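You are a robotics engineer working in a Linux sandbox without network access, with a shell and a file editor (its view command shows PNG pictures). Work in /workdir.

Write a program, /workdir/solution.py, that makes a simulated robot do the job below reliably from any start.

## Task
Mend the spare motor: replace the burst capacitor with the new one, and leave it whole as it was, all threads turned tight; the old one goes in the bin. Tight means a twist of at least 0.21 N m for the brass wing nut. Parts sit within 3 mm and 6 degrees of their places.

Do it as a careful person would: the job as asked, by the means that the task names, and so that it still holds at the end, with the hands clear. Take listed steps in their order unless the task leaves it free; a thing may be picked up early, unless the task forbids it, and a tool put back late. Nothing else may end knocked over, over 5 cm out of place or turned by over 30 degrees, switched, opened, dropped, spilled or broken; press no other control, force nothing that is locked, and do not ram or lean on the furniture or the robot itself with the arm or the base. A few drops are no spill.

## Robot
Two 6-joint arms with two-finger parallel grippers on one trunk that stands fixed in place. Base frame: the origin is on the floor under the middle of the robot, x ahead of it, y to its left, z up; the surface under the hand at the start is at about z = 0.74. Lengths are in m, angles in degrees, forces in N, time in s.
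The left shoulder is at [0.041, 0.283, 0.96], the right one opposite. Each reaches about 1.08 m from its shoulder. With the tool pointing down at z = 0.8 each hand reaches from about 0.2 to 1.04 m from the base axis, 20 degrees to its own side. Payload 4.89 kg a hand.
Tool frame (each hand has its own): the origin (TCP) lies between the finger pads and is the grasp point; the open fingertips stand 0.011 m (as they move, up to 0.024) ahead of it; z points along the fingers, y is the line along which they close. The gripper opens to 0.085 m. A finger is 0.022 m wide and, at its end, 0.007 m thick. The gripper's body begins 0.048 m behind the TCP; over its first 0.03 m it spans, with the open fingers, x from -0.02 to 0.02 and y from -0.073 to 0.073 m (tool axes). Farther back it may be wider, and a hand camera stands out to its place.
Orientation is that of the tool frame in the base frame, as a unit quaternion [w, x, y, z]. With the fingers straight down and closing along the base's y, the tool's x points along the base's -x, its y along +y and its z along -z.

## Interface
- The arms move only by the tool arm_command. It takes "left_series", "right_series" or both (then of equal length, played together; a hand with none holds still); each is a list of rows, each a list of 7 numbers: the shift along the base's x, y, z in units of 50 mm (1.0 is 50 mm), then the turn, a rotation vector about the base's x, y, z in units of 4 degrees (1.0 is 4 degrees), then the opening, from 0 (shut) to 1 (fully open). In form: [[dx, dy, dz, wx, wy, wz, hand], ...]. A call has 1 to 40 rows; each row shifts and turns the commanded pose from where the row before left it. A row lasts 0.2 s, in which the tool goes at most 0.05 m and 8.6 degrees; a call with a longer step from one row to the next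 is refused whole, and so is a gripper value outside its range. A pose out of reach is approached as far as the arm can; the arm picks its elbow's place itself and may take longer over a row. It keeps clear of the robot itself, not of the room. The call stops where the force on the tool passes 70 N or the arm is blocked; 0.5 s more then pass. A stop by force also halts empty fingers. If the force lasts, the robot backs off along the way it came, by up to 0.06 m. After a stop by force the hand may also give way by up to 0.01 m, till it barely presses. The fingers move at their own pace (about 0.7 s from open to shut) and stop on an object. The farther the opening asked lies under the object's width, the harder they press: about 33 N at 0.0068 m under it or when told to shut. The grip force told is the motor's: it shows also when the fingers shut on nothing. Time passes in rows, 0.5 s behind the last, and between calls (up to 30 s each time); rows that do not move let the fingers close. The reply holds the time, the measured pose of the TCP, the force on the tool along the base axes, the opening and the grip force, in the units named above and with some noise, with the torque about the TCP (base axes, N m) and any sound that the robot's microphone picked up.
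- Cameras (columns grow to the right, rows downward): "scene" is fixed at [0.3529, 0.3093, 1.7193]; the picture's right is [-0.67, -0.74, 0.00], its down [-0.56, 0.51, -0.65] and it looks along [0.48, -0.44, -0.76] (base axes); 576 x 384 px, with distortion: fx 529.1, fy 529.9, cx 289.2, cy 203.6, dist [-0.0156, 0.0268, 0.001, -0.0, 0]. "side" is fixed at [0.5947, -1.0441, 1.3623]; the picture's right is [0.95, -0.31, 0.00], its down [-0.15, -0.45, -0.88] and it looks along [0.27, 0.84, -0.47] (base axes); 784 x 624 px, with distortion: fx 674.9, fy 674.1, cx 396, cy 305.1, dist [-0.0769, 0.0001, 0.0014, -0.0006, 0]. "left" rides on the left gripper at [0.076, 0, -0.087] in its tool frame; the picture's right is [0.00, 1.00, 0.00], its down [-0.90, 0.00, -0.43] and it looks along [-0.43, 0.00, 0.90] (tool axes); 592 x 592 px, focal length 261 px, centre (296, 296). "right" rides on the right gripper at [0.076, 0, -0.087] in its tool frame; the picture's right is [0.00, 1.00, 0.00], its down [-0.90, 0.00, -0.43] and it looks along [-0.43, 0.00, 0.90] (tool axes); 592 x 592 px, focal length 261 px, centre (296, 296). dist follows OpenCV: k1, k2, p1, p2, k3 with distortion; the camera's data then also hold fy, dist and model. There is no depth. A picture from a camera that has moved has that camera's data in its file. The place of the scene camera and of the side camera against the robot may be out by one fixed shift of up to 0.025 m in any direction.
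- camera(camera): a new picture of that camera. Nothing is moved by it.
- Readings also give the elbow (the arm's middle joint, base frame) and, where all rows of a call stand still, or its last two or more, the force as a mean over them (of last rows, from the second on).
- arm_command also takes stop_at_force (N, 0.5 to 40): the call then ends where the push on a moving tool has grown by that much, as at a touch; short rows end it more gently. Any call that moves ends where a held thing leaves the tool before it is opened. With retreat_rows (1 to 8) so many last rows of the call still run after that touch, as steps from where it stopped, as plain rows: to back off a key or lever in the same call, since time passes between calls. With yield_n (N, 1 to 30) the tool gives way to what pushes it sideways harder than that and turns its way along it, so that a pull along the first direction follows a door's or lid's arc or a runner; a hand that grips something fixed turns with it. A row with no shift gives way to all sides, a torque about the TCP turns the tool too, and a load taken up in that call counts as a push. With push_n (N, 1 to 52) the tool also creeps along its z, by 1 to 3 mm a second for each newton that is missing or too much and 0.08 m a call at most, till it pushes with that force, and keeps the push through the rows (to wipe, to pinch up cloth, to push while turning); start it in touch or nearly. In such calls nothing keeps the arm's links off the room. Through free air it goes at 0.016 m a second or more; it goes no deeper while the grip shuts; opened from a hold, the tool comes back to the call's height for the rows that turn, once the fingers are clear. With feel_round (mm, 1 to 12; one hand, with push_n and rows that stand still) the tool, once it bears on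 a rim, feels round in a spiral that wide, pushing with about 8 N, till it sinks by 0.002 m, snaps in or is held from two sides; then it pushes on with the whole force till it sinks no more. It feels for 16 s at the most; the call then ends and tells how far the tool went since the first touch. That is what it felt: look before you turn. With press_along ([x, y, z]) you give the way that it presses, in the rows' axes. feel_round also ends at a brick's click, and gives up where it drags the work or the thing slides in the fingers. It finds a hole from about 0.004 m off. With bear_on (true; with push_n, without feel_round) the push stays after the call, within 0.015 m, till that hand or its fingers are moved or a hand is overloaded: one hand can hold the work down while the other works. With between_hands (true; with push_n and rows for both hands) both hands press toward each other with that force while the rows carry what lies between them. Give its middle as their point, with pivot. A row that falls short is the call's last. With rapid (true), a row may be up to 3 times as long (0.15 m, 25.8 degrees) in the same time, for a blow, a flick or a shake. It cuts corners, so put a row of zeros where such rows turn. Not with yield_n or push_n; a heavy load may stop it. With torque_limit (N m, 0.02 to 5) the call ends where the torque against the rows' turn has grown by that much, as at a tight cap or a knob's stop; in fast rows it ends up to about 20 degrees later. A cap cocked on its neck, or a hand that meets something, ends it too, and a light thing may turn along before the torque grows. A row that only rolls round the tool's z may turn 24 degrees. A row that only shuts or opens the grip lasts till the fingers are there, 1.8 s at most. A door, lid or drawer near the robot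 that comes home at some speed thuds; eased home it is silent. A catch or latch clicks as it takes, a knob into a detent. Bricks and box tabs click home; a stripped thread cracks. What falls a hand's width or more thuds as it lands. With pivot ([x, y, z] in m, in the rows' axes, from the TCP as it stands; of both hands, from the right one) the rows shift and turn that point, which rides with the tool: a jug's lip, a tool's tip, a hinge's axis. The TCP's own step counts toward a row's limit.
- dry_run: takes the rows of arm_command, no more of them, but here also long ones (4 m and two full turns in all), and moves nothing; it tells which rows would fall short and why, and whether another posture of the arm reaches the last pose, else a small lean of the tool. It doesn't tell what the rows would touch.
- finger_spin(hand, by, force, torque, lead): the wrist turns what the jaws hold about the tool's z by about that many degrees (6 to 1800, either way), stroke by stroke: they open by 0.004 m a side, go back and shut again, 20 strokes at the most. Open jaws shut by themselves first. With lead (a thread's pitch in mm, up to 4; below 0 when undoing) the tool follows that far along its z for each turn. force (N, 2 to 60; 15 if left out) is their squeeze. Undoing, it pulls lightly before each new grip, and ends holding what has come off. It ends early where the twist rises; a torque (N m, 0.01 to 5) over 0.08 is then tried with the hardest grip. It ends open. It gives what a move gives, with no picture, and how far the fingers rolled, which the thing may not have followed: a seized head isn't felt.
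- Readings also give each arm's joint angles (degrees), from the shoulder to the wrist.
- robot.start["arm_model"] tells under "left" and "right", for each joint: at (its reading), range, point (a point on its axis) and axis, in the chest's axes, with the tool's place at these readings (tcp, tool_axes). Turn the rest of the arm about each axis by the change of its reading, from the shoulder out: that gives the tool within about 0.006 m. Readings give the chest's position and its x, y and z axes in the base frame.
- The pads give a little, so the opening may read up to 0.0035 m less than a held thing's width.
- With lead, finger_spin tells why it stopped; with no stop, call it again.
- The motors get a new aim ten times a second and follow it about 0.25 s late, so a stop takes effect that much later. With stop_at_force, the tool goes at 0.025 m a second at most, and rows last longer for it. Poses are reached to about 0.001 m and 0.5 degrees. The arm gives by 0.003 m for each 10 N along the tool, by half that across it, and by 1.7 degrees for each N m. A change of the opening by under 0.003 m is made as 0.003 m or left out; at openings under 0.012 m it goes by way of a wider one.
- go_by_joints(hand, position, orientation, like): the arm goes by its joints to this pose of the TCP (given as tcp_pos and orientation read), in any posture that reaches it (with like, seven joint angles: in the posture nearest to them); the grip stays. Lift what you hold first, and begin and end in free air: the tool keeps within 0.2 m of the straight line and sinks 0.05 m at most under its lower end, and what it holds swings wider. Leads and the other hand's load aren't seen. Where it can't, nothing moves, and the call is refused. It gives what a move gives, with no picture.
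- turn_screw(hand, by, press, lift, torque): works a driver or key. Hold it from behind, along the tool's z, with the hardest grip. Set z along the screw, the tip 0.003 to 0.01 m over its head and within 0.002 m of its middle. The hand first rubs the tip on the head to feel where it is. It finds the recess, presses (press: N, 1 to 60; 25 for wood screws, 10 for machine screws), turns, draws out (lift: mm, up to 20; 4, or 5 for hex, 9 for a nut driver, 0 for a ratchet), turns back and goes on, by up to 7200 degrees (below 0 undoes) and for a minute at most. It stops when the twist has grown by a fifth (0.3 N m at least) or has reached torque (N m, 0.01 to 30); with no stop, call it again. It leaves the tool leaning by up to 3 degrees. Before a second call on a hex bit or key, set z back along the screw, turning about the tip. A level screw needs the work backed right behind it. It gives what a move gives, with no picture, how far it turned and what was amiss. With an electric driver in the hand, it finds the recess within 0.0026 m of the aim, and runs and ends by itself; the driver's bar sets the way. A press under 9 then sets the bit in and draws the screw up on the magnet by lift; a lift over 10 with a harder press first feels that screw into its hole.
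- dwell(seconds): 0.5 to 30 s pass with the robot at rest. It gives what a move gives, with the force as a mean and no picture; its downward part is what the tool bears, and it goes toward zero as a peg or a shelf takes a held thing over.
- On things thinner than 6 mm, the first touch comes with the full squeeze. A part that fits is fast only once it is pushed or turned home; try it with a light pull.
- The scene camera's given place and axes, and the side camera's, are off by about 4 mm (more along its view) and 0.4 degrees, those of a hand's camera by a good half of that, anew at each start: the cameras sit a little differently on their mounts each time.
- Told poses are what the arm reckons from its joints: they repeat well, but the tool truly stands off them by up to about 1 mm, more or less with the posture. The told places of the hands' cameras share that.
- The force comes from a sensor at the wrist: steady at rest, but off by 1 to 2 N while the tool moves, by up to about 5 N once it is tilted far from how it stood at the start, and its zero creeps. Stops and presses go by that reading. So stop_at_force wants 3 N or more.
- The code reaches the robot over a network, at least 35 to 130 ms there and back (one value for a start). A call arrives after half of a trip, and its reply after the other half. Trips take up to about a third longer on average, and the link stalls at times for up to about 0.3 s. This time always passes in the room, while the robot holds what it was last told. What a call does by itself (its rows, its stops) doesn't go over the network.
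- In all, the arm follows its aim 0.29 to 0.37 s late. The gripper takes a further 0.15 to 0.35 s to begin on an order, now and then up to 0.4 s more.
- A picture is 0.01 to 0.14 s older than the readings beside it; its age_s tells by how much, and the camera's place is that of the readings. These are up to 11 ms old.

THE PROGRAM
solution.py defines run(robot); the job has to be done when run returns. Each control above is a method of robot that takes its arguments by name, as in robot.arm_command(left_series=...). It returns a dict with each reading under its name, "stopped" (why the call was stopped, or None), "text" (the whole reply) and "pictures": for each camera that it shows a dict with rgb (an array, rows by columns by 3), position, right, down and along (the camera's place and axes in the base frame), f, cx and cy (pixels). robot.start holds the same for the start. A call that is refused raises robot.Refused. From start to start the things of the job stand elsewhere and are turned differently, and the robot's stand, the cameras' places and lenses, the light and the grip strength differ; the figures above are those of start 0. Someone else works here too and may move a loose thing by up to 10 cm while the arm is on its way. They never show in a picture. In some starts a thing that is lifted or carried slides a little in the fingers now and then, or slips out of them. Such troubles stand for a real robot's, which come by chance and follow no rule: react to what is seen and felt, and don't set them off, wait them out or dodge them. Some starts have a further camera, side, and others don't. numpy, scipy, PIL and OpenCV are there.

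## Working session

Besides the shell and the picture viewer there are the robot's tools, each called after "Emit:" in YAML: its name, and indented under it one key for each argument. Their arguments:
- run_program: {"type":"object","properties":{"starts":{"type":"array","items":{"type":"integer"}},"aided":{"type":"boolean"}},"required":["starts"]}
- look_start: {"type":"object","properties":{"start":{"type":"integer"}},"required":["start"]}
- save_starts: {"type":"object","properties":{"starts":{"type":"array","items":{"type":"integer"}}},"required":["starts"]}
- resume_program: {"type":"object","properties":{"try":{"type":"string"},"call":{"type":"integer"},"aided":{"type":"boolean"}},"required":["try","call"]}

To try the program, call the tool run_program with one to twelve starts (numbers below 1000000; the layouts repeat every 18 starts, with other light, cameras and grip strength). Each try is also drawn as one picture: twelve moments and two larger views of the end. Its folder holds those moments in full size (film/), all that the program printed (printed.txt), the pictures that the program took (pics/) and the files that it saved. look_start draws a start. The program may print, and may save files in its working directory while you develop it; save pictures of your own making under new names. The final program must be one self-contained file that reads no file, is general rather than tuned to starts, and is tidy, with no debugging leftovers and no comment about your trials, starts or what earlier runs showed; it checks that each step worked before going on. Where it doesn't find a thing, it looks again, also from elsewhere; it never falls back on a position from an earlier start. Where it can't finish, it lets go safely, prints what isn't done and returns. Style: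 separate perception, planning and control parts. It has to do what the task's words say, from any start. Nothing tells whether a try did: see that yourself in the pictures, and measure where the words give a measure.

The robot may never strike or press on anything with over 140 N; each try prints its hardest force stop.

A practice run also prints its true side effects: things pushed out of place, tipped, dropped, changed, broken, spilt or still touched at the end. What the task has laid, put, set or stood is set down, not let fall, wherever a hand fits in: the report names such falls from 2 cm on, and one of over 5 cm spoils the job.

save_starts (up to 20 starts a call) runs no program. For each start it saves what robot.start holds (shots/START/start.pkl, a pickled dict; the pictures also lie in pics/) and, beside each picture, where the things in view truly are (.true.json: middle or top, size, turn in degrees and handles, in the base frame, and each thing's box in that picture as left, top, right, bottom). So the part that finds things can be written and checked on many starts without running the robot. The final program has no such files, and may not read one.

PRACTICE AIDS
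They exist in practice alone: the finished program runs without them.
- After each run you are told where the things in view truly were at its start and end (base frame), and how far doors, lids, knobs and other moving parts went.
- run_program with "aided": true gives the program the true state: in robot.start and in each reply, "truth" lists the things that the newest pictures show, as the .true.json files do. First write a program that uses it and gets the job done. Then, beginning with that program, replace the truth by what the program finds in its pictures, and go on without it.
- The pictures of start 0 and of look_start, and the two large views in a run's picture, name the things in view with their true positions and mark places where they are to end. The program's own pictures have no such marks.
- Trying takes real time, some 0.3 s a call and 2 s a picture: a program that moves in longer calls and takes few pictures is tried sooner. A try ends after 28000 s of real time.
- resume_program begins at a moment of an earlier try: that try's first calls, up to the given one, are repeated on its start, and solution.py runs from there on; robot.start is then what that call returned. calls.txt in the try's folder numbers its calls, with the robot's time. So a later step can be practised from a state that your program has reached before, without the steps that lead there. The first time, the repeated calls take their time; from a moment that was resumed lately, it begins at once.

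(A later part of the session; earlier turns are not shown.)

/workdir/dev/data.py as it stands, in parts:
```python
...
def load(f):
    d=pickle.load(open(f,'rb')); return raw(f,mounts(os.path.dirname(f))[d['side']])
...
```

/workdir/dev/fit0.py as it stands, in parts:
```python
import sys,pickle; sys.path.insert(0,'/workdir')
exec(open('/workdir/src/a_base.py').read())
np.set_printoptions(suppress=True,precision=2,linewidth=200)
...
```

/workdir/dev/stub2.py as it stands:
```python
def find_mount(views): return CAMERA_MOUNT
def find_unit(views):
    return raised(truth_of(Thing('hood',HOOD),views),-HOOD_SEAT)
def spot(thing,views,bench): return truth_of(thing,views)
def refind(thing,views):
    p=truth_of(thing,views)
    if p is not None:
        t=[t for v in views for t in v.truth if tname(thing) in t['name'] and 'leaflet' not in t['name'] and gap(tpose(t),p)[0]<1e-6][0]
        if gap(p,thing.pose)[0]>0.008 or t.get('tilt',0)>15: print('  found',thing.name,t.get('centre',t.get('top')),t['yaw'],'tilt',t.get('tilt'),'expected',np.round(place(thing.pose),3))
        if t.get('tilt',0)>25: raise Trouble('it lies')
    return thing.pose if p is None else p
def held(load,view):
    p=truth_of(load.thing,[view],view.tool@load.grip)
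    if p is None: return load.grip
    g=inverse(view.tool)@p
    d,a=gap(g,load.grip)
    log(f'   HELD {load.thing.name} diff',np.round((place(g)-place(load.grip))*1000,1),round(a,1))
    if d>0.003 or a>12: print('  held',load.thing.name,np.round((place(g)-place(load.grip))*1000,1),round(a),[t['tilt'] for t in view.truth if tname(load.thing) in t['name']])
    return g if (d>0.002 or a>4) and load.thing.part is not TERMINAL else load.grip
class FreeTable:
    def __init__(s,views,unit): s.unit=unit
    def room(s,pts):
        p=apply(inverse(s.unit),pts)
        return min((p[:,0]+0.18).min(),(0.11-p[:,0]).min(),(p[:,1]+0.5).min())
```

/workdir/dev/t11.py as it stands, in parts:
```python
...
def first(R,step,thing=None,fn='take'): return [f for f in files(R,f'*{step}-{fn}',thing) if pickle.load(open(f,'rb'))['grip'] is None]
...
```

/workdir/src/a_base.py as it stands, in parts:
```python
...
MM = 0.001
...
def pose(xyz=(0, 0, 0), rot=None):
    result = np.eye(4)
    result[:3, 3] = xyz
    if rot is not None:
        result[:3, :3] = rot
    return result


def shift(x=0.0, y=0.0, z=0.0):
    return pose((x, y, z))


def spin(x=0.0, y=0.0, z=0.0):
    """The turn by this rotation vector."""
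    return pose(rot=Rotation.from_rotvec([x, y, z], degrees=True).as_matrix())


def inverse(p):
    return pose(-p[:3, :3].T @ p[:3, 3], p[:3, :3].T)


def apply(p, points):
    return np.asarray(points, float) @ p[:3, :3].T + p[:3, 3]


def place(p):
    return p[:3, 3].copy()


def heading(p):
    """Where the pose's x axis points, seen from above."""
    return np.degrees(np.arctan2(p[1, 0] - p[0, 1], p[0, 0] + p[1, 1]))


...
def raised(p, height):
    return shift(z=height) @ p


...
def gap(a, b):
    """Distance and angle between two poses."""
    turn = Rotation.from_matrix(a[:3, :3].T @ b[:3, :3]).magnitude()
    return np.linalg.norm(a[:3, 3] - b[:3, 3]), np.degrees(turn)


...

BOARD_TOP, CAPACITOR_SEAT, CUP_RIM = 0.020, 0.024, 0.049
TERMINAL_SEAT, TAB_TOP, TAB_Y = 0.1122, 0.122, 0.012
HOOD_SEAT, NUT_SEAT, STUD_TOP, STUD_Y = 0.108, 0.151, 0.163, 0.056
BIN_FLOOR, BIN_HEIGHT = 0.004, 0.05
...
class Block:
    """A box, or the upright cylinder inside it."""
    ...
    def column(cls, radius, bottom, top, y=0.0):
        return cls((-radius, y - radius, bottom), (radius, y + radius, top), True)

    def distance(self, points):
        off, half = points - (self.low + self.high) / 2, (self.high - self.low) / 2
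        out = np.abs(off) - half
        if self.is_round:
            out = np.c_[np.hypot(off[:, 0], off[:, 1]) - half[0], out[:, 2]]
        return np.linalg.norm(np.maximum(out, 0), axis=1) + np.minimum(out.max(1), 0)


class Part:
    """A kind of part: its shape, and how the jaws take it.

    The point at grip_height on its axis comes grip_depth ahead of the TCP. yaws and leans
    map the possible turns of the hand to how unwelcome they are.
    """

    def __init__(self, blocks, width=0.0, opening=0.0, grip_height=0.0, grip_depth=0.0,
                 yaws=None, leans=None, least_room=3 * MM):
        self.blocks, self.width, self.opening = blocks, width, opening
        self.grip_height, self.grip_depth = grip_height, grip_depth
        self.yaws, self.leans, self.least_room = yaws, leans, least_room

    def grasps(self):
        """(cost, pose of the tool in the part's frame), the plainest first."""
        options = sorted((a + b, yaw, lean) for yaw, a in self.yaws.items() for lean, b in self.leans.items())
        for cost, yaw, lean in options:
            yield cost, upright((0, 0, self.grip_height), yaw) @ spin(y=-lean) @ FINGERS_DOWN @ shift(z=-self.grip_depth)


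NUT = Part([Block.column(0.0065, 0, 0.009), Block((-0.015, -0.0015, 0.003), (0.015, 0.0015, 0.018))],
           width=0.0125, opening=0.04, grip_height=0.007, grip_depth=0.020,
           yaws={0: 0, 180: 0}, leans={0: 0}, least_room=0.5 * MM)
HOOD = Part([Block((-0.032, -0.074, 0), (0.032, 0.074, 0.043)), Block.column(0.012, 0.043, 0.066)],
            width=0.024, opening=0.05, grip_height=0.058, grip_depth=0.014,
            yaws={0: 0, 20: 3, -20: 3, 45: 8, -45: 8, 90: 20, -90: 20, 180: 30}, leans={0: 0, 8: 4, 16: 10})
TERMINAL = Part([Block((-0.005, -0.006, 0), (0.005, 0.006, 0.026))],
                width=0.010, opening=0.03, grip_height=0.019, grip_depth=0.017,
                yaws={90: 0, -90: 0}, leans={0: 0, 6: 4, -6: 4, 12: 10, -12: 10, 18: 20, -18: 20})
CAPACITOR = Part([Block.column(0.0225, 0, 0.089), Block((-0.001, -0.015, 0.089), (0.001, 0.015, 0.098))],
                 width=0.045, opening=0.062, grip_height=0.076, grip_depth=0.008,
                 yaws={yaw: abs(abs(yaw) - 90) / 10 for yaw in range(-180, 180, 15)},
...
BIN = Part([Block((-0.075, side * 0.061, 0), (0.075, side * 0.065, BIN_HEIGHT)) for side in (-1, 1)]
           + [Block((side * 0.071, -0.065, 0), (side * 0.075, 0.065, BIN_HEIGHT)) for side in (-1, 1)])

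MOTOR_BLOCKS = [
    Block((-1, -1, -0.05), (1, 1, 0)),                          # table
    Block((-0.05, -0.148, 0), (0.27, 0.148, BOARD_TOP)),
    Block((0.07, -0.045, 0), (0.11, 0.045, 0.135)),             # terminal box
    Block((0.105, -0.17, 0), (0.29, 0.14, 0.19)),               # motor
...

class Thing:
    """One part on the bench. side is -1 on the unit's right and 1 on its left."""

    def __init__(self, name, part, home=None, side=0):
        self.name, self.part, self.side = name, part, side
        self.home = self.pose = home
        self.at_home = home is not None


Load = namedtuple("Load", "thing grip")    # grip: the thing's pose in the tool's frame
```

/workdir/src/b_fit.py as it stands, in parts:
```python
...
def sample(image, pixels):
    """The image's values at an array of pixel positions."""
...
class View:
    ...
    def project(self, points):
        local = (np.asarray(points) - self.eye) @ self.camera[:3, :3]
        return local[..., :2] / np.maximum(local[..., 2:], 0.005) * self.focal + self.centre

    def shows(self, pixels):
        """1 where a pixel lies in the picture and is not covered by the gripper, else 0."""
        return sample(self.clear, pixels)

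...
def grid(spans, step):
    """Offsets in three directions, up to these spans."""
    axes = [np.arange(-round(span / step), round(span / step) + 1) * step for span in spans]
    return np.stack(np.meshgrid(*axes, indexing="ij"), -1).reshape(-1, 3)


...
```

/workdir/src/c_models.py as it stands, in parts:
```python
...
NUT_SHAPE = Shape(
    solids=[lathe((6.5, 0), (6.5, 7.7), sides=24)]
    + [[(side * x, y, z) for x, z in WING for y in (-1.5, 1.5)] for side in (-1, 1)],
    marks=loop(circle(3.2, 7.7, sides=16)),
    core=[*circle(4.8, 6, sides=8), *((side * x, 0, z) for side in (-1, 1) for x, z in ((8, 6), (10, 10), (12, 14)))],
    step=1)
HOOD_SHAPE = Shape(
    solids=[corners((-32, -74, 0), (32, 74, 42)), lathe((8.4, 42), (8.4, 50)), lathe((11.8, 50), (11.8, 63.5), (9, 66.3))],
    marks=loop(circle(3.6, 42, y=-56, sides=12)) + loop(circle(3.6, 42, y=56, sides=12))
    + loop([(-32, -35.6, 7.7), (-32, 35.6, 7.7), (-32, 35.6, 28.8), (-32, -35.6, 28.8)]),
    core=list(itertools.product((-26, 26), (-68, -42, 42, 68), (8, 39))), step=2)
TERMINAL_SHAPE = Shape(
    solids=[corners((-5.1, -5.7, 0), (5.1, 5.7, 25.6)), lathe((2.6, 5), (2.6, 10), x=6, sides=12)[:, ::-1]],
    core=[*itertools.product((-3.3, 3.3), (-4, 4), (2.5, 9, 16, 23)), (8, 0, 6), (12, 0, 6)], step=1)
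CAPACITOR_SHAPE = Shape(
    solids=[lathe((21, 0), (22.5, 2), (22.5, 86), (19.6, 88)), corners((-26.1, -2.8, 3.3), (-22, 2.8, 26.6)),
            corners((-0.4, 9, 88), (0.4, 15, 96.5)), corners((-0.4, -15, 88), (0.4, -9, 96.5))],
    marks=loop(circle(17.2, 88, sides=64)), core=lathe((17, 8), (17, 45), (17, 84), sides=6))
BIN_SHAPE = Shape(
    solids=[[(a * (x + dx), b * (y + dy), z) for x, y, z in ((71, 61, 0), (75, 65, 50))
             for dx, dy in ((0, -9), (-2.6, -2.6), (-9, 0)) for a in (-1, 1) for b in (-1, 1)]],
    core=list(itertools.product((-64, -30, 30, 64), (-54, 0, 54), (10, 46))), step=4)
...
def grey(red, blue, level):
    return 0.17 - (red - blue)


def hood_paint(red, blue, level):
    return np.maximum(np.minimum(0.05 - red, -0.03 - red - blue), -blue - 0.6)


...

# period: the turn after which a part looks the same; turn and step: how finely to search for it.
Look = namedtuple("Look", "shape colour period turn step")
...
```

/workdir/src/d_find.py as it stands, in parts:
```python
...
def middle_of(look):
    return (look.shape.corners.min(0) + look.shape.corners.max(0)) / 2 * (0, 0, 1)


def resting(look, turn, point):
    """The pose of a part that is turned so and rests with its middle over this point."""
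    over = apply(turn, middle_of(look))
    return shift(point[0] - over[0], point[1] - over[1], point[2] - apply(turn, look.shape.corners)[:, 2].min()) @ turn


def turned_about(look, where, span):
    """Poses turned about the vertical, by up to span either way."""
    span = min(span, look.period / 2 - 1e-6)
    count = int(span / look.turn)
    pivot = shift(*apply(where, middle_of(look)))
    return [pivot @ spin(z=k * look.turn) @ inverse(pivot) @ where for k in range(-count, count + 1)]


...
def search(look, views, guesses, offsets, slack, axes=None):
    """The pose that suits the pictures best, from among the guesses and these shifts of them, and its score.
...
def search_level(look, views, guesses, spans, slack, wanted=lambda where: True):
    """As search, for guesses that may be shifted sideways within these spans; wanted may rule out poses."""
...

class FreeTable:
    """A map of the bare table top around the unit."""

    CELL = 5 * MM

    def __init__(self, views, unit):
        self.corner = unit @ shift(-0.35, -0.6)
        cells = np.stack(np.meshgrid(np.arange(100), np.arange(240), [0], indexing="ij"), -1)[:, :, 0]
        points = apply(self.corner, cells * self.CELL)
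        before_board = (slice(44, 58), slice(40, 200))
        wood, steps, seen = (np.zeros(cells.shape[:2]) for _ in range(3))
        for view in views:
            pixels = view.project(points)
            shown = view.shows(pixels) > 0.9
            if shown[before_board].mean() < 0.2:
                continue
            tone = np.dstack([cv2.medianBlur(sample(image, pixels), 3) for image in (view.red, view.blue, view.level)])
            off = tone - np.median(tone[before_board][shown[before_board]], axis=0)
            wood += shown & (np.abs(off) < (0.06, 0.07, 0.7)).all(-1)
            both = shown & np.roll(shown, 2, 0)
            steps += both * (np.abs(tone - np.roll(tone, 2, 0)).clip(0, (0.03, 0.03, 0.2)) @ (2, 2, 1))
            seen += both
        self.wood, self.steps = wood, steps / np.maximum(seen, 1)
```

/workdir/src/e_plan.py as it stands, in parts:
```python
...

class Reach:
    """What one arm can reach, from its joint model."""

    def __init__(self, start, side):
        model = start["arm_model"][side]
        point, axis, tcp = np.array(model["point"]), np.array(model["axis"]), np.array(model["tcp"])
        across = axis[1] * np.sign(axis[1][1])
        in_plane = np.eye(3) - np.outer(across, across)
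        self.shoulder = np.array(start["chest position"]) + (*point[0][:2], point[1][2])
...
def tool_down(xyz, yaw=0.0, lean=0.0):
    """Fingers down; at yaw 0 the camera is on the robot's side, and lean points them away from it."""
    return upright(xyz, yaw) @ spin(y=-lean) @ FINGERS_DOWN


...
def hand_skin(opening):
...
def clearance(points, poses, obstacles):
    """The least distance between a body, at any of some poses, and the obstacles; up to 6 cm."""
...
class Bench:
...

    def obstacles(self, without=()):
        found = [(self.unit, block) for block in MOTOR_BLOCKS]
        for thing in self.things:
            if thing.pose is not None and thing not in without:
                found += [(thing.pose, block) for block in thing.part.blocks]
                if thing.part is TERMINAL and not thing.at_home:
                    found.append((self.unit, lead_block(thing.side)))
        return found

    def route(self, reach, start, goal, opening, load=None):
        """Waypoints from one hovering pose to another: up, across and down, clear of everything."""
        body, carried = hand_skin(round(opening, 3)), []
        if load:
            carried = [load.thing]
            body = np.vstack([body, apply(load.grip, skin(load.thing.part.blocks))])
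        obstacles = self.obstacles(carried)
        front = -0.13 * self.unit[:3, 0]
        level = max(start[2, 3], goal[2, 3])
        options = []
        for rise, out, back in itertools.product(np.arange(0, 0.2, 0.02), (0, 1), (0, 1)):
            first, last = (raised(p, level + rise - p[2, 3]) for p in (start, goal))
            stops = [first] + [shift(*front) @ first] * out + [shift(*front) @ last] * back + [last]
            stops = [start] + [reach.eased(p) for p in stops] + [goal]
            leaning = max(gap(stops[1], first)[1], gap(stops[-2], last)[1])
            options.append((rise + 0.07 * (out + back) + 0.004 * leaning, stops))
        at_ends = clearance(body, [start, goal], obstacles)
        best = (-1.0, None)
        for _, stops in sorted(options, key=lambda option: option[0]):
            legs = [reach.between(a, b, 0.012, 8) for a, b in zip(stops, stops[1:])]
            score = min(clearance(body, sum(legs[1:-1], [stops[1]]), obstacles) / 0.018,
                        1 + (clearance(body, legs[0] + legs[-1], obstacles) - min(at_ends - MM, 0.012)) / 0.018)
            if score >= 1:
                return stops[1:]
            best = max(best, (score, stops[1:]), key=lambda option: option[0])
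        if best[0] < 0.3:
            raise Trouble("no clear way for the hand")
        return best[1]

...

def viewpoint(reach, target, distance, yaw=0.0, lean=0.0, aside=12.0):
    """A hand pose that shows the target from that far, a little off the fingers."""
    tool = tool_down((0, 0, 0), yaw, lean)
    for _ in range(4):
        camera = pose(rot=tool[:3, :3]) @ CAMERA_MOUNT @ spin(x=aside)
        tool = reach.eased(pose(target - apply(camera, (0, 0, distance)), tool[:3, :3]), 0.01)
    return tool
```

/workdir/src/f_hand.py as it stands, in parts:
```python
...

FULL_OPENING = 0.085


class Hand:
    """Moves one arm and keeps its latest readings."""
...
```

View /workdir/v/a.png

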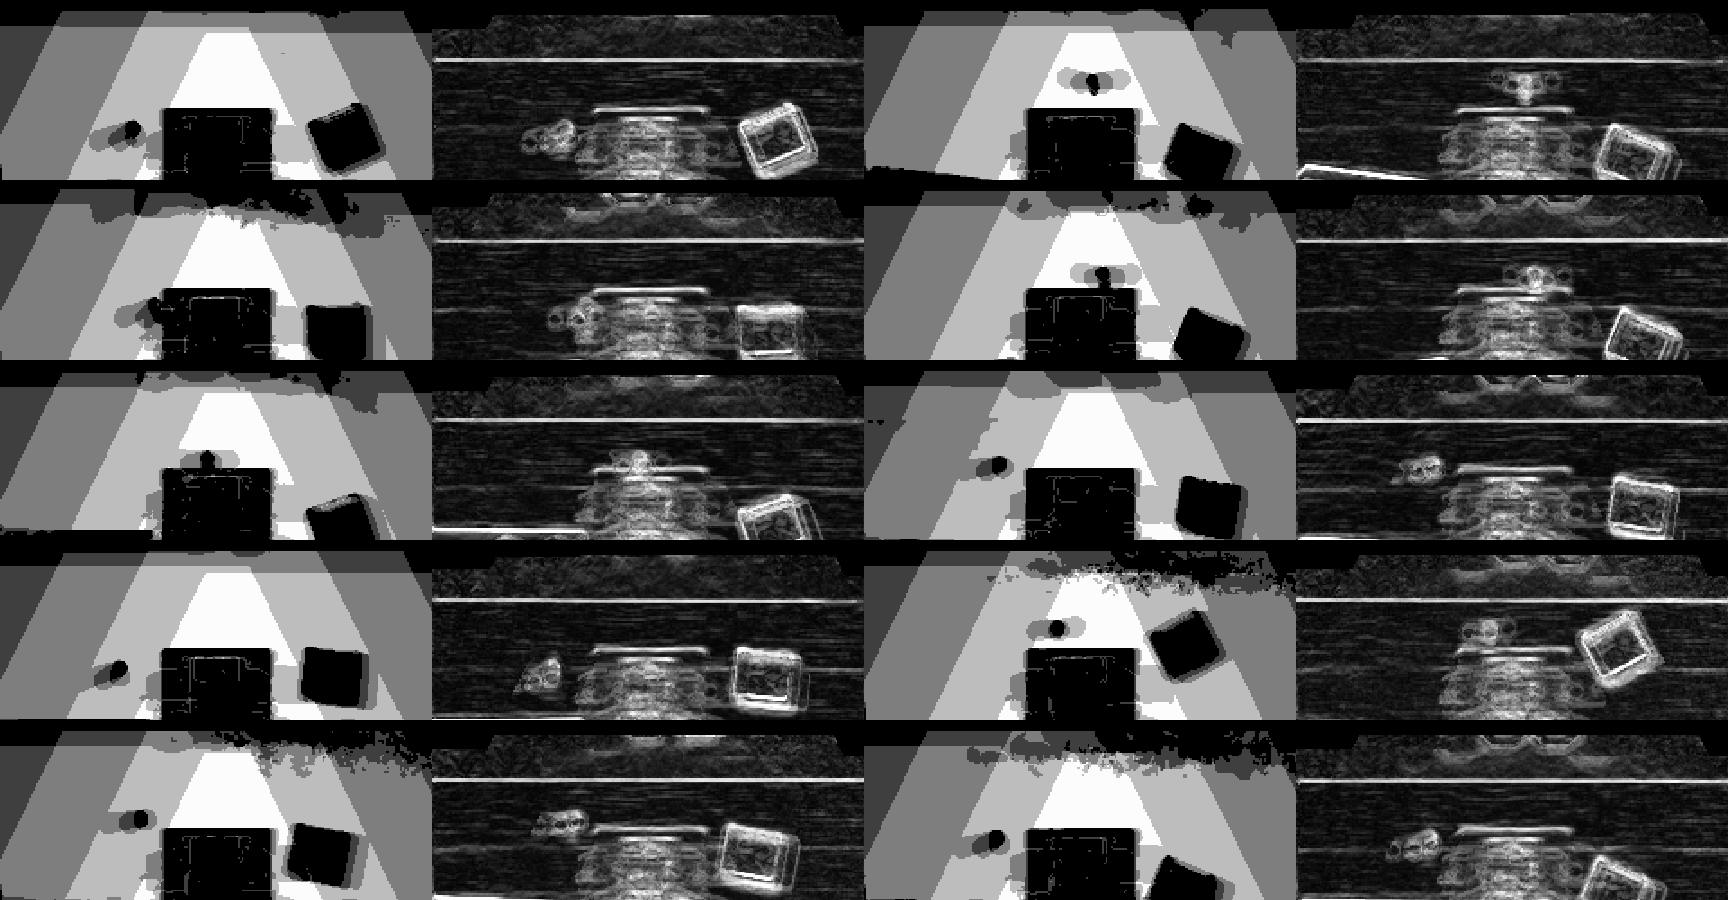

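```bash
cd /workdir && git init -q 2>/dev/null; cat > .gitignore <<'E'
runs
shots
v
pics
start0
__pycache__
E
git add -A >/dev/null 2>&1; git commit -qm wip; python - <<'E'
s=open('src/d_find.py').read()
s=s[:s.index('class FreeTable')]+'''def find_unit(views):
    """The unit's pose, from its hood, anywhere in front of the robot; None if it does not show."""
    guesses = turned_about(HOOD_LOOK, shift(0.75, 0, TABLE_HEIGHT + HOOD_SEAT), 60)
    hood, score = search_level(HOOD_LOOK, views, guesses, (0.3, 0.6), (5 * MM, 5 * MM, 5 * MM, 0, 0, 3))
    return raised(hood, -HOOD_SEAT) if score > 0.37 else None


def adjusted(thing, views, span, turn, rise=0.0):
    """A thing's pose, if it is still within a small span, turn and rise of where it was; else None."""
    look = thing.look
    offsets = grid((span, span, rise), look.step)
    slack = (2 * MM, 2 * MM, rise / 2, 0, 0, min(turn / 2, 4))
    where, score = search(look, views, turned_about(look, thing.pose, turn), offsets, slack)
    return where if score > 0.27 else None


def on_its_seat(thing, views):
    """The pose and score of a thing that sits on its seat, all the way down or not."""
    look, depth = thing.look, thing.part.depth
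    offsets = grid((look.step, look.step, depth / 2), look.step) + (0, 0, depth / 2)
    guesses = turned_about(look, thing.home, 180 if thing.part is NUT else 0)
    return search(look, views, guesses, offsets, (MM, MM, 2 * MM, 0, 0, 4 if thing.part is NUT else 1))


def attitudes(thing, fallen):
    """The ways in which a loose thing may be turned: as it is set down, or after a fall."""
    look = thing.look
    if thing.part is TERMINAL:
        yaws, rolls, pitches = ((range(-60, 61, 20), range(-90, 91, 18), range(-90, 91, 18)) if fallen
                                else ((0, -20, 20), (0, -15, 15), range(-60, 31, 15)))
        return [spin(z=heading(thing.home) + yaw - 15 * thing.side) @ spin(roll, pitch)
                for yaw in yaws for roll in rolls for pitch in pitches if np.hypot(roll, pitch) <= 100]
    if not fallen:
        return turned_about(look, np.eye(4), 180)
    return [spin(z=yaw) @ turn for turn in look.falls for yaw in np.arange(0, 360, min(1.5 * look.turn, 8))]


def find_loose(thing, views, bench, centre, spans, fallen=False):
    """The pose and score of a thing that rests on the table or another level surface, about that centre."""
    look = thing.look
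    sway = 10 if fallen or thing.part is TERMINAL else 0
    slack = (3 * MM, 3 * MM, 0.7 * MM if sway else 0.3 * MM, sway, sway, 5)
    turns = attitudes(thing, fallen)
    results = [(None, 0.0)]
    for level in bench.levels(thing, centre, spans) if turns else ():
        guesses = [resting(look, turn, (*centre[:2], level)) for turn in turns]
        results.append(search_level(look, views, guesses, spans, slack, lambda where: bench.can_rest(thing, where, level)))
    return max(results, key=lambda result: result[1])


def find(thing, views, bench, centre, spans):
    """Where a thing is, within these spans of the centre; None if it does not show there."""
    results = [find_loose(thing, views, bench, centre, spans)]
    if bench.seat_is_open(thing) and (np.abs(place(thing.home) - centre)[:2] < np.add(spans, 0.02)).all():
        results.append(on_its_seat(thing, views))
    if thing.has_fallen or max(score for _, score in results) < 0.35:
        where, score = find_loose(thing, views, bench, centre, spans, fallen=True)
        results.append((where, score - 0.03))
    where, score = max(results, key=lambda result: result[1])
    return where if score > 0.3 else None


def held(load, view):
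    """How a load lies in the fingers now. It can slide along the pads and swing between them."""
    look, axes = load.thing.look, view.tool[:3, :3]
    expected = view.tool @ load.grip
    roll = 0.2 if load.thing.part is TERMINAL else 3
    where, score = search(look, [view], [expected], grid((look.step, 0, 0), look.step / 2) @ axes.T,
                          (MM, 0.2 * MM, 0.2 * MM, 0.2, 1, roll), axes)
    pads = view.tool @ shift(z=load.thing.part.grip_depth)
    swings = [pads @ spin(y=angle) @ inverse(pads) @ expected for angle in sorted(range(-48, 49, 4), key=abs)]
    offsets = (grid((7 * MM, 0, 6 * MM), min(look.step, 1.5 * MM)) + (0, 0, 4 * MM)) @ axes.T
    slid, slid_score = search(look, [view], swings, offsets, (MM, 0.2 * MM, MM, 0.2, 3, roll), axes)
    if slid_score > 1.25 * score + 0.05:
        where, score = slid, slid_score
    return inverse(view.tool) @ where if score > 0.22 else load.grip


class FreeTable:
    """A map of the bare table top around the unit, up to the table's front edge."""

    CELL = 5 * MM

    def __init__(self, views, unit):
        self.corner = unit @ shift(-0.35, -0.6)
        rows, columns = np.mgrid[:100, :240]
        points = apply(self.corner, np.dstack([rows, columns, 0 * rows]) * self.CELL)
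        before_board = (rows >= 44) & (rows < 58) & (np.abs(columns - 120) < 80)
        wood, steps, seen = (np.zeros(rows.shape) for _ in range(3))
        for view in views:
            pixels = view.project(points)
            shown = view.shows(pixels) > 0.9
            if shown[before_board].mean() > 0.2:
                tone = np.dstack([cv2.medianBlur(sample(image, pixels), 3) for image in (view.red, view.blue, view.level)])
                wood += shown & (np.abs(tone - np.median(tone[before_board & shown], axis=0)) < (0.06, 0.07, 0.7)).all(-1)
                both = shown & np.roll(shown, 2, 0)
                steps += both * (np.abs(tone - np.roll(tone, 2, 0)).clip(0, (0.03, 0.03, 0.2)) @ (2, 2, 1))
                seen += both
        steps /= np.maximum(seen, 1)
        lines = [row + slope * (columns[0] - 120) for row in range(3, 52) for slope in np.arange(-0.6, 0.6, 0.005)]
        front = max(lines, key=lambda line: steps[np.rint(line).clip(0, 99).astype(int), columns[0]].mean())
        bare = np.pad((wood > 0) & (rows > front - 1), 1)
        self.distance = cv2.distanceTransform(bare.astype(np.uint8), cv2.DIST_L2, 5)[1:-1, 1:-1] * self.CELL

    def room(self, points):
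        """How far the points keep from the border of the bare table, at the least."""
        cells = apply(inverse(self.corner), points)[:, 1::-1] / self.CELL
        return float(sample(self.distance, cells).min()) - self.CELL
'''
open('src/d_find.py','w').write(s)

s=open('src/c_models.py').read()
s=s[:s.index('def hood_paint')]+'''def grey_or_rust(red, blue, level):
    return np.maximum(grey(red, blue, level), np.minimum(-blue - 0.28, 0.6 - red))


'''+s[s.index('def hood_paint'):s.index('# period:')]+'''# period is the turn after which a part looks the same, turn and step tell how finely to search
# for it, and falls are the ways in which it can lie when it has fallen over.
Look = namedtuple("Look", "shape colour period turn step falls", defaults=[()])
NUT_LOOK = Look(NUT_SHAPE, brass, 180, 6, MM,
                [spin(x=90) @ spin(z=roll) for roll in (0, -20, 20)] + [spin(x=117), spin(x=180)])
HOOD_LOOK = Look(HOOD_SHAPE, hood_paint, 360, 4, 2.5 * MM)
GREEN_TERMINAL_LOOK = Look(TERMINAL_SHAPE, green, 360, 20, 1.2 * MM)
BLACK_TERMINAL_LOOK = GREEN_TERMINAL_LOOK._replace(colour=black)
NEW_CAPACITOR_LOOK = Look(CAPACITOR_SHAPE, grey, 360, 360, 1.5 * MM, [spin(y=90)])
OLD_CAPACITOR_LOOK = NEW_CAPACITOR_LOOK._replace(colour=grey_or_rust)
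BIN_LOOK = Look(BIN_SHAPE, bin_paint, 180, 5, 3 * MM)
'''
open('src/c_models.py','w').write(s)

s=open('src/a_base.py').read()
s=s.replace('''BOARD_TOP, CAPACITOR_SEAT, CUP_RIM''','''TABLE_HEIGHT = 0.74     # roughly; the true height is measured
BOARD_TOP, CAPACITOR_SEAT, CUP_RIM''')
s=s.replace('''    The point at grip_height on its axis comes grip_depth ahead of the TCP. yaws and leans
    map the possible turns of the hand to how unwelcome they are.
    """

    def __init__(self, blocks, width=0.0, opening=0.0,''','''    depth is how far it has to rise to come free of its seat. The point at grip_height on its
    axis comes grip_depth ahead of the TCP. yaws and leans map the possible turns of the hand
    to how unwelcome they are.
    """

    def __init__(self, blocks, depth=0.0, width=0.0, opening=0.0,''')
s=s.replace("self.blocks, self.width, self.opening = blocks, width, opening","self.blocks, self.depth, self.width, self.opening = blocks, depth, width, opening")
s=s.replace("Block.column(0.0065, 0, 0.009), Block((-0.015, -0.0015, 0.003), (0.015, 0.0015, 0.018))],\n           width=0.0125, opening=0.04, grip_height=0.007,","Block.column(0.0065, 0, 0.008), Block((-0.015, -0.0015, 0.003), (0.015, 0.0015, 0.018))],\n           depth=STUD_TOP - NUT_SEAT, width=0.0125, opening=0.04, grip_height=0.006,")
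s=s.replace("            width=0.024,","            depth=STUD_TOP - HOOD_SEAT, width=0.024,")
s=s.replace("                width=0.010,","                depth=TAB_TOP - TERMINAL_SEAT, width=0.010,")
s=s.replace("                 width=0.045,","                 depth=CUP_RIM - CAPACITOR_SEAT, width=0.045,")
s=s.replace('''MOTOR_BLOCKS = [
    Block((-1, -1, -0.05), (1, 1, 0)),                          # table
    Block((-0.05, -0.148, 0), (0.27, 0.148, BOARD_TOP)),
''','''TABLE = Block((-1, -1, -0.05), (1, 1, 0))
BOARD = Block((-0.05, -0.148, 0), (0.27, 0.148, BOARD_TOP))
MOTOR_BLOCKS = [
    TABLE,
    BOARD,
''')
a=s.index('class Thing'); b=s.index('Load = ')
s=s[:a]+'''class Thing:
    """One part on the bench. home is its seat on the unit; side is -1 on the right and 1 on the left."""

    def __init__(self, name, part, look, home=None, side=0):
        self.name, self.part, self.look, self.side = name, part, look, side
        self.home = self.pose = home
        self.has_fallen = False

    @property
    def height(self):
        """How far it is above its seat."""
        return self.pose[2, 3] - self.home[2, 3]

    @property
    def at_home(self):
        """Whether it is on its seat, all the way down or not."""
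        if self.home is None or self.pose is None:
            return False
        return np.hypot(*(self.pose - self.home)[:2, 3]) < 5 * MM and -5 * MM < self.height < self.part.depth


'''+s[b:]
open('src/a_base.py','w').write(s)

s=open('src/e_plan.py').read()
s=s.replace('''    def route(self, reach,''','''    def surfaces(self, thing):
        """The level tops that a loose thing can rest on, as (pose, block) pairs."""
        found = [(self.unit, TABLE), (self.unit, BOARD)]
        for other in self.things:
            if other.pose is not None and other is not thing and thing.part not in (HOOD, BIN):
                if other.part is BIN:
                    found.append((other.pose, Block((-0.07, -0.06, 0), (0.07, 0.06, BIN_FLOOR))))
                elif other.part is HOOD and thing.part is NUT:
                    found.append((other.pose, HOOD.blocks[0]))
        return found

    def levels(self, thing, point, spans=(0, 0)):
        """The heights of the surfaces within these spans of a point, the highest first."""
        found = set()
        for where, block in self.surfaces(thing):
            local = apply(inverse(where), point)
            if block.distance(np.array([[*local[:2], block.high[2]]]))[0] <= np.hypot(*spans):
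                found.add(where[2, 3] + block.high[2])
        return sorted(found, reverse=True) or [self.table_z]

    def can_rest(self, thing, where, level):
        """Whether a pose on that level has a surface under it, and is not taken by something else."""
        middle = apply(where, middle_of(thing.look))
        return (level in self.levels(thing, middle, (5 * MM, 5 * MM))
                and clearance(middle[None], [np.eye(4)], self.obstacles([thing], leads=False)) > 2 * MM)

    def seat_is_open(self, thing):
        """Whether a thing has a seat, with nothing else on it."""
        return thing.home is not None and not any(
            other is not thing and other.at_home and gap(other.home, thing.home)[0] < 5 * MM for other in self.things)

    def viewpoint(self, reach, target, distance, yaw=0.0, aside=12.0):
        """A clear hand pose that shows the target from that far at least, by that angle off the fingers."""
        for farther in np.arange(0, 0.3, 0.015):
            tool = viewpoint(reach, target, distance + farther, yaw, aside)
            if clearance(hand_skin(FULL_OPENING), [tool], self.obstacles()) > 0.02:
                break
        return tool

    def route(self, reach,''')
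s=s.replace("def obstacles(self, without=()):","def obstacles(self, without=(), leads=True):").replace("if thing.part is TERMINAL and not thing.at_home:","if leads and thing.part is TERMINAL and not thing.at_home:")
s=s.replace('''def viewpoint(reach, target, distance, yaw=0.0, lean=0.0, aside=12.0):
    """A hand pose that shows the target from that far, a little off the fingers."""
    tool = tool_down((0, 0, 0), yaw, lean)''','''def viewpoint(reach, target, distance, yaw, aside):
    """A hand pose that shows the target from that far, by that angle off the fingers."""
    tool = tool_down((0, 0, 0), yaw)''')
s=s.replace("class Reach:","FULL_OPENING = 0.085\n\n\nclass Reach:")
open('src/e_plan.py','w').write(s)
s=open('src/f_hand.py').read()
s=s.replace("FULL_OPENING = 0.085\n\n\n","")
open('src/f_hand.py','w').write(s)
E
grep -h 'fit_nut' runs/016_start0/log.txt | sed -n 10,75p | cut -c1-175
```

```text
670 r fit_nut>take>travel>follow p=[756.2 110.2 796.1] e=[ 1.2  0.2 -0.9] yaw=-1.0 lean=[-0.2  0. ] F=[-0.1, 0.0, 0.2] Mz=0.02 w=39.5 g=0.1  
  LOOK 080_r_fit_nut-take right wing nut [([0.755, 0.11, 0.749], 179.0, 0), ([0.709, -0.074, 0.749], -159.0, 0)]
672 r fit_nut>take p=[756.1 110.4 786.9] e=[ 1.1  0.4 -0.1] yaw=-1.0 lean=[-0.2  0. ] F=[0.3, 0.3, 0.8] Mz=0.02 w=39.5 g=0.1  
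674 r fit_nut>take p=[755.9 110.2 766.5] e=[ 0.9  0.2 -0.5] yaw=-1.0 lean=[-0.2  0. ] F=[0.0, 0.0, 0.4] Mz=0.03 w=39.5 g=0.0  
675 r fit_nut>take>settle p=[754.5 110.2 766.6] e=[-0.5  0.2 -0.4] yaw=-1.0 lean=[-0.2  0. ] F=[0.6, -0.3, 0.4] Mz=0.02 w=39.5 g=0.0  
677 r fit_nut>take>set_jaws p=[754.6 110.1 766.8] e=[-0.4  0.1 -0.2] yaw=-1.0 lean=[ 0.2 -0.3] F=[0.5, 0.1, 0.4] Mz=0.02 w=12.9 g=32.6  
  LOOK 081_r_fit_nut-take right wing nut [([0.755, 0.11, 0.749], 179.0, 0), ([0.709, -0.074, 0.749], -159.0, 0)]
679 r fit_nut>lift>follow p=[754.7 110.  786.9] e=[-0.3  0.  -0.1] yaw=-1.0 lean=[ 0.2 -0.3] F=[0.2, 0.1, -0.6] Mz=-0.01 w=12.9 g=33.0  
  LOOK 082_r_fit_nut-lift right wing nut [([0.755, 0.11, 0.769], 179.0, 0), ([0.709, -0.074, 0.749], -159.0, 0)]
685 r fit_nut>bring>travel>follow p=[ 854.5 -157.3  933.8] e=[-0.6 -0.6 -0. ] yaw=109.1 lean=[0.2 0.5] F=[0.1, 0.2, 0.0] Mz=0.02 w=12.9 g=32.8  
  LOOK 083_r_fit_nut-bring right wing nut [([0.854, -0.157, 0.916], -71.0, 0), ([0.709, -0.074, 0.749], -159.0, 0)]
687 r fit_nut>bring>follow p=[ 854.5 -157.3  933.8] e=[-0.6 -0.6 -0. ] yaw=109.0 lean=[0.2 0.5] F=[-0.1, 0.2, 0.3] Mz=0.02 w=12.9 g=33.1  
688 r fit_nut>bring>settle p=[ 855.1 -156.8  933.8] e=[ 0.  -0.1 -0. ] yaw=109.5 lean=[0.5 0.3] F=[0.1, -0.1, 0.0] Mz=0.01 w=12.9 g=32.3  
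690 r fit_nut>insert>lower p=[ 855.  -156.6  924.1] e=[0. 0. 0.] yaw=109.5 lean=[0.5 0.3] F=[0.1, 0.0, 0.9] Mz=0.03 w=12.9 g=33.0  stopped in row 6 (right hand): the force on 
692 r fit_nut>press p=[ 854.9 -156.6  924.1] e=[0. 0. 0.] yaw=109.5 lean=[0.5 0.2] F=[-0.8, -0.3, 6.0] Mz=0.02 w=12.9 g=33.0  
696 r fit_nut p=[ 854.8 -156.5  923.2] e=[0. 0. 0.] yaw=-70.8 lean=[ 0.7 -0.1] F=[-1.9, -0.7, 6.1] Mz=0.06 w=12.9 g=33.1  
699 r fit_nut>regrip_nut p=[ 854.4 -156.9  920.2] e=[-0.4 -0.4 -3. ] yaw=109.7 lean=[ 0.7 -0. ] F=[-0.1, 0.2, 0.1] Mz=0.02 w=39.5 g=0.1  
702 r fit_nut>regrip_nut p=[ 854.9 -156.2  924. ] e=[0.  0.3 0.6] yaw=109.5 lean=[-0.1 -0.1] F=[-2.4, -0.5, -0.1] Mz=0.01 w=12.9 g=32.7  
706 r fit_nut p=[ 855.  -156.4  923.5] e=[0. 0. 0.] yaw=-70.7 lean=[-0. -0.] F=[-0.9, -0.2, 5.4] Mz=0.02 w=12.9 g=32.5  
709 r fit_nut>regrip_nut p=[ 855.5 -156.3  920.1] e=[ 0.5  0.1 -3.4] yaw=109.4 lean=[ 0.  -0.2] F=[-0.4, 0.3, -0.1] Mz=0.01 w=39.5 g=0.0  
711 r fit_nut>regrip_nut p=[ 855.1 -156.6  923.9] e=[ 0.1 -0.3  0.7] yaw=109.4 lean=[-0.2  0.1] F=[1.7, 0.4, 0.0] Mz=0.0 w=12.9 g=32.5  
715 r fit_nut p=[ 854.6 -156.   923.2] e=[-0.3  0.3  0.5] yaw=-70.7 lean=[ 0.3 -0.1] F=[0.3, 0.5, 0.3] Mz=0.01 w=12.9 g=32.1  
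718 r fit_nut>regrip_nut p=[ 854.6 -156.2  923.7] e=[-0.3  0.1  1. ] yaw=109.4 lean=[0.  0.3] F=[-0.1, 0.3, 0.1] Mz=0.0 w=39.5 g=0.1  
720 r fit_nut>regrip_nut p=[ 854.7 -156.1  923.1] e=[-0.2  0.2  0.1] yaw=109.2 lean=[-0.3 -0.2] F=[-0.2, 0.2, 0.7] Mz=0.02 w=12.9 g=33.0  
723 r fit_nut p=[ 855.2 -156.7  922.6] e=[ 0.2 -0.4  0.1] yaw=-70.8 lean=[0.3 0.2] F=[-0.3, -0.1, 0.1] Mz=0.02 w=12.9 g=33.1  
726 r fit_nut>regrip_nut p=[ 855.2 -156.6  922.9] e=[ 0.2 -0.3  0.4] yaw=109.6 lean=[-0.3 -0.4] F=[-0.2, -0.1, -0.1] Mz=0.02 w=39.5 g=0.1  
728 r fit_nut>regrip_nut p=[ 855.1 -156.7  922.8] e=[ 0.1 -0.4  0.3] yaw=109.5 lean=[ 0.1 -0.1] F=[-0.8, -0.3, -0.2] Mz=0.01 w=12.9 g=32.3  
732 r fit_nut p=[ 855.  -156.2  922.3] e=[0.  0.1 0.3] yaw=-70.8 lean=[-0.   0.2] F=[0.1, 0.1, -0.1] Mz=0.02 w=12.9 g=32.8  
735 r fit_nut>regrip_nut p=[ 854.9 -155.9  922.6] e=[-0.   0.4  0.6] yaw=109.7 lean=[0.1 0.2] F=[0.1, 0.2, -0.1] Mz=0.02 w=39.5 g=0.0  
736 r fit_nut>regrip_nut p=[ 855.3 -157.1  922.9] e=[ 0.3 -0.8  0.7] yaw=109.5 lean=[0.2 0. ] F=[1.7, 0.8, 0.0] Mz=0.02 w=12.9 g=32.7  
740 r fit_nut p=[ 854.8 -155.6  922. ] e=[-0.1  0.7  0.3] yaw=-70.9 lean=[0.2 0. ] F=[-0.4, 3.5, 0.2] Mz=0.04 w=12.9 g=32.9  
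743 r fit_nut>regrip_nut p=[ 855.  -156.8  922.3] e=[ 0.  -0.5  0.6] yaw=109.5 lean=[-0.  -0.3] F=[-0.3, 0.2, -0.1] Mz=0.02 w=39.5 g=0.0  
745 r fit_nut>regrip_nut p=[ 855.1 -156.5  921.5] e=[ 0.1 -0.2 -0.3] yaw=109.3 lean=[0.4 0.1] F=[0.5, 0.2, 0.2] Mz=0.02 w=12.9 g=32.7  
749 r fit_nut p=[ 855.  -156.3  921. ] e=[ 0.   0.  -0.3] yaw=-70.8 lean=[-0.1 -0.2] F=[-0.6, 0.1, 0.2] Mz=0.01 w=12.9 g=33.1  
752 r fit_nut>regrip_nut p=[ 854.8 -156.   922.7] e=[-0.1  0.3  1.4] yaw=109.4 lean=[0.1 0.1] F=[0.2, 0.1, 0.1] Mz=0.02 w=39.5 g=0.1  
755 r fit_nut>regrip_nut p=[ 854.8 -155.9  920.9] e=[-0.1  0.4 -0.3] yaw=109.4 lean=[0.1 0.1] F=[-0.1, -0.1, 2.2] Mz=0.03 w=12.9 g=32.7  
758 r fit_nut p=[ 855.  -156.7  920.5] e=[ 0.  -0.4 -0.2] yaw=-70.6 lean=[-0.1 -0.1] F=[-0.6, -0.5, 0.4] Mz=-0.01 w=12.9 g=32.5  
761 r fit_nut>regrip_nut p=[ 855.  -156.3  920.8] e=[0.  0.  0.1] yaw=109.4 lean=[0. 0.] F=[-0.1, 0.5, 0.4] Mz=0.01 w=39.5 g=0.0  
764 r fit_nut>regrip_nut p=[ 855.  -156.7  920.4] e=[ 0.  -0.4 -0.2] yaw=109.4 lean=[0.1 0.1] F=[-0.2, 0.0, 0.2] Mz=0.02 w=12.9 g=32.9  
767 r fit_nut p=[ 854.7 -155.8  919.8] e=[-0.2  0.5 -0.3] yaw=-70.5 lean=[-0.1 -0.1] F=[0.6, 0.3, 0.1] Mz=-0.02 w=12.9 g=32.2  
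770 r fit_nut>regrip_nut p=[ 855.  -155.9  920. ] e=[ 0.   0.4 -0.1] yaw=109.5 lean=[ 0.  -0.2] F=[-0.6, 0.5, 0.2] Mz=0.02 w=39.5 g=0.0  
772 r fit_nut>regrip_nut p=[ 855.1 -156.3  919.9] e=[ 0.1  0.  -0. ] yaw=109.3 lean=[-0.3  0.2] F=[0.1, 0.0, 0.2] Mz=0.03 w=12.9 g=32.9  
775 r fit_nut p=[ 854.7 -155.8  919.4] e=[-0.2  0.5 -0. ] yaw=-70.8 lean=[ 0.1 -0.1] F=[-2.2, 1.4, 0.1] Mz=0.05 w=12.9 g=32.6  
778 r fit_nut>regrip_nut p=[ 854.6 -156.5  919.7] e=[-0.3 -0.2  0.3] yaw=109.4 lean=[-0.1  0.4] F=[0.0, 0.0, -0.1] Mz=0.04 w=39.5 g=0.0  
781 r fit_nut>regrip_nut p=[ 854.9 -156.4  919.6] e=[-0.  -0.1  0.2] yaw=109.3 lean=[-0.1 -0.3] F=[-0.2, -0.1, -0.3] Mz=0.01 w=12.9 g=32.9  
785 r fit_nut p=[ 855.2 -156.   918.9] e=[ 0.2  0.3 -0. ] yaw=-70.7 lean=[0.  0.4] F=[-2.2, 2.3, 0.1] Mz=0.04 w=12.9 g=32.8  
788 r fit_nut>regrip_nut p=[ 855.2 -156.6  919.6] e=[ 0.2 -0.3  0.7] yaw=109.5 lean=[ 0.  -0.2] F=[0.0, 0.1, 0.0] Mz=0.02 w=39.5 g=0.0  
790 r fit_nut>regrip_nut p=[ 855.1 -156.7  918.8] e=[ 0.1 -0.4 -0.1] yaw=109.3 lean=[ 0.  -0.2] F=[0.0, 0.2, -0.1] Mz=0.03 w=12.9 g=33.0  
793 r fit_nut p=[ 854.9 -156.   918.5] e=[-0.   0.3  0.1] yaw=-70.5 lean=[-0.   0.2] F=[-0.1, 0.0, 0.0] Mz=0.04 w=12.9 g=32.7  
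796 r fit_nut>regrip_nut p=[ 855.  -155.8  918.8] e=[0.  0.5 0.4] yaw=109.4 lean=[0.2 0. ] F=[-0.3, 0.4, 0.1] Mz=0.02 w=39.5 g=0.1  
798 r fit_nut>regrip_nut p=[ 855.3 -157.2  918.6] e=[ 0.3 -0.9  0.1] yaw=109.3 lean=[ 0.1 -0.1] F=[0.1, 0.1, 0.4] Mz=0.02 w=12.9 g=32.4  
800 r fit_nut p=[ 855.1 -157.2  918.6] e=[0. 0. 0.] yaw=90.9 lean=[ 0.1 -0.1] F=[-0.1, -0.1, -0.1] Mz=-0.17 w=12.9 g=32.8  stopped in row 3 (right hand): the torque grew by th
801 r fit_nut p=[ 855.  -157.1  918.6] e=[-0.1  0.1  0. ] yaw=88.5 lean=[ 0.2 -0. ] F=[-0.5, 0.1, 0.0] Mz=0.05 w=12.9 g=32.8  
802 r fit_nut p=[ 855.  -157.1  918.6] e=[-0.1  0.1  0. ] yaw=85.5 lean=[ 0.2 -0. ] F=[0.1, 0.0, 0.0] Mz=0.03 w=12.3 g=32.5  
803 r fit_nut p=[ 855.  -157.1  918.6] e=[-0.1  0.1  0. ] yaw=82.6 lean=[ 0.2 -0. ] F=[-0.1, 0.2, -0.3] Mz=0.04 w=12.3 g=33.0  
804 r fit_nut p=[ 855.  -156.9  918.6] e=[-0.1  0.3  0. ] yaw=80.0 lean=[0.1 0.1] F=[0.3, 1.0, -0.2] Mz=0.23 w=12.0 g=32.7  
805 r fit_nut p=[ 855.  -156.9  918.6] e=[-0.1  0.3  0. ] yaw=76.9 lean=[0.1 0.2] F=[0.8, 0.0, 0.1] Mz=0.29 w=12.3 g=32.9  
806 r fit_nut p=[ 855.  -156.9  918.6] e=[-0.1  0.3  0. ] yaw=74.2 lean=[0.  0.2] F=[-0.3, 0.6, -0.1] Mz=0.35 w=12.3 g=32.9  
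807 r fit_nut p=[ 855.  -156.8  918.6] e=[-0.1  0.4  0. ] yaw=71.0 lean=[0.1 0.3] F=[-0.2, -0.6, 0.5] Mz=0.29 w=12.3 g=32.8  
808 r fit_nut p=[ 855.  -156.8  918.6] e=[-0.1  0.4  0. ] yaw=68.1 lean=[-0.   0.3] F=[0.7, 0.5, -0.1] Mz=0.44 w=12.3 g=32.8  
810 r fit_nut>let_go>set_jaws p=[ 855.  -156.8  918.7] e=[-0.1  0.4  0.1] yaw=67.4 lean=[-0.   0.3] F=[-0.2, -0.1, -0.2] Mz=0.02 w=40.3 g=0.1  
812 r fit_nut>let_go p=[ 855.  -157.1  958.3] e=[ 0.  -0.3 -0.4] yaw=67.4 lean=[-0.   0.3] F=[-0.3, 0.1, -0.3] Mz=0.0 w=40.3 g=0.1  
  LOOK 084_r_fit_nut-let_go right wing nut [([0.855, -0.156, 0.9], -89.0, 0), ([0.709, -0.074, 0.749], -159.0, 0)]
817 r fit_nut>examine>nearest_hand>use>withdraw>travel>follow p=[ 500.2 -330.4 1120.3] e=[ 0.1 -0.6  0.3] yaw=0.2 lean=[-0.3 -0.2] F=[-0.1, 0.0, -0.1] Mz=0.02 w=40.3 g=0.1  
821 l fit_nut>examine>travel>follow p=[770.6 138.7 847.2] e=[0.3 1.3 0.5] yaw=60.0 lean=[-0.2 -0.1] F=[0.7, 0.1, -0.2] Mz=-0.06 w=84.8 g=0.1  
  LOOK 085_l_fit_nut-examine left wing nut [([0.855, -0.156, 0.9], -89.0, 0), ([0.709, -0.074, 0.749], -159.0, 0)]bash: git: command not found
```

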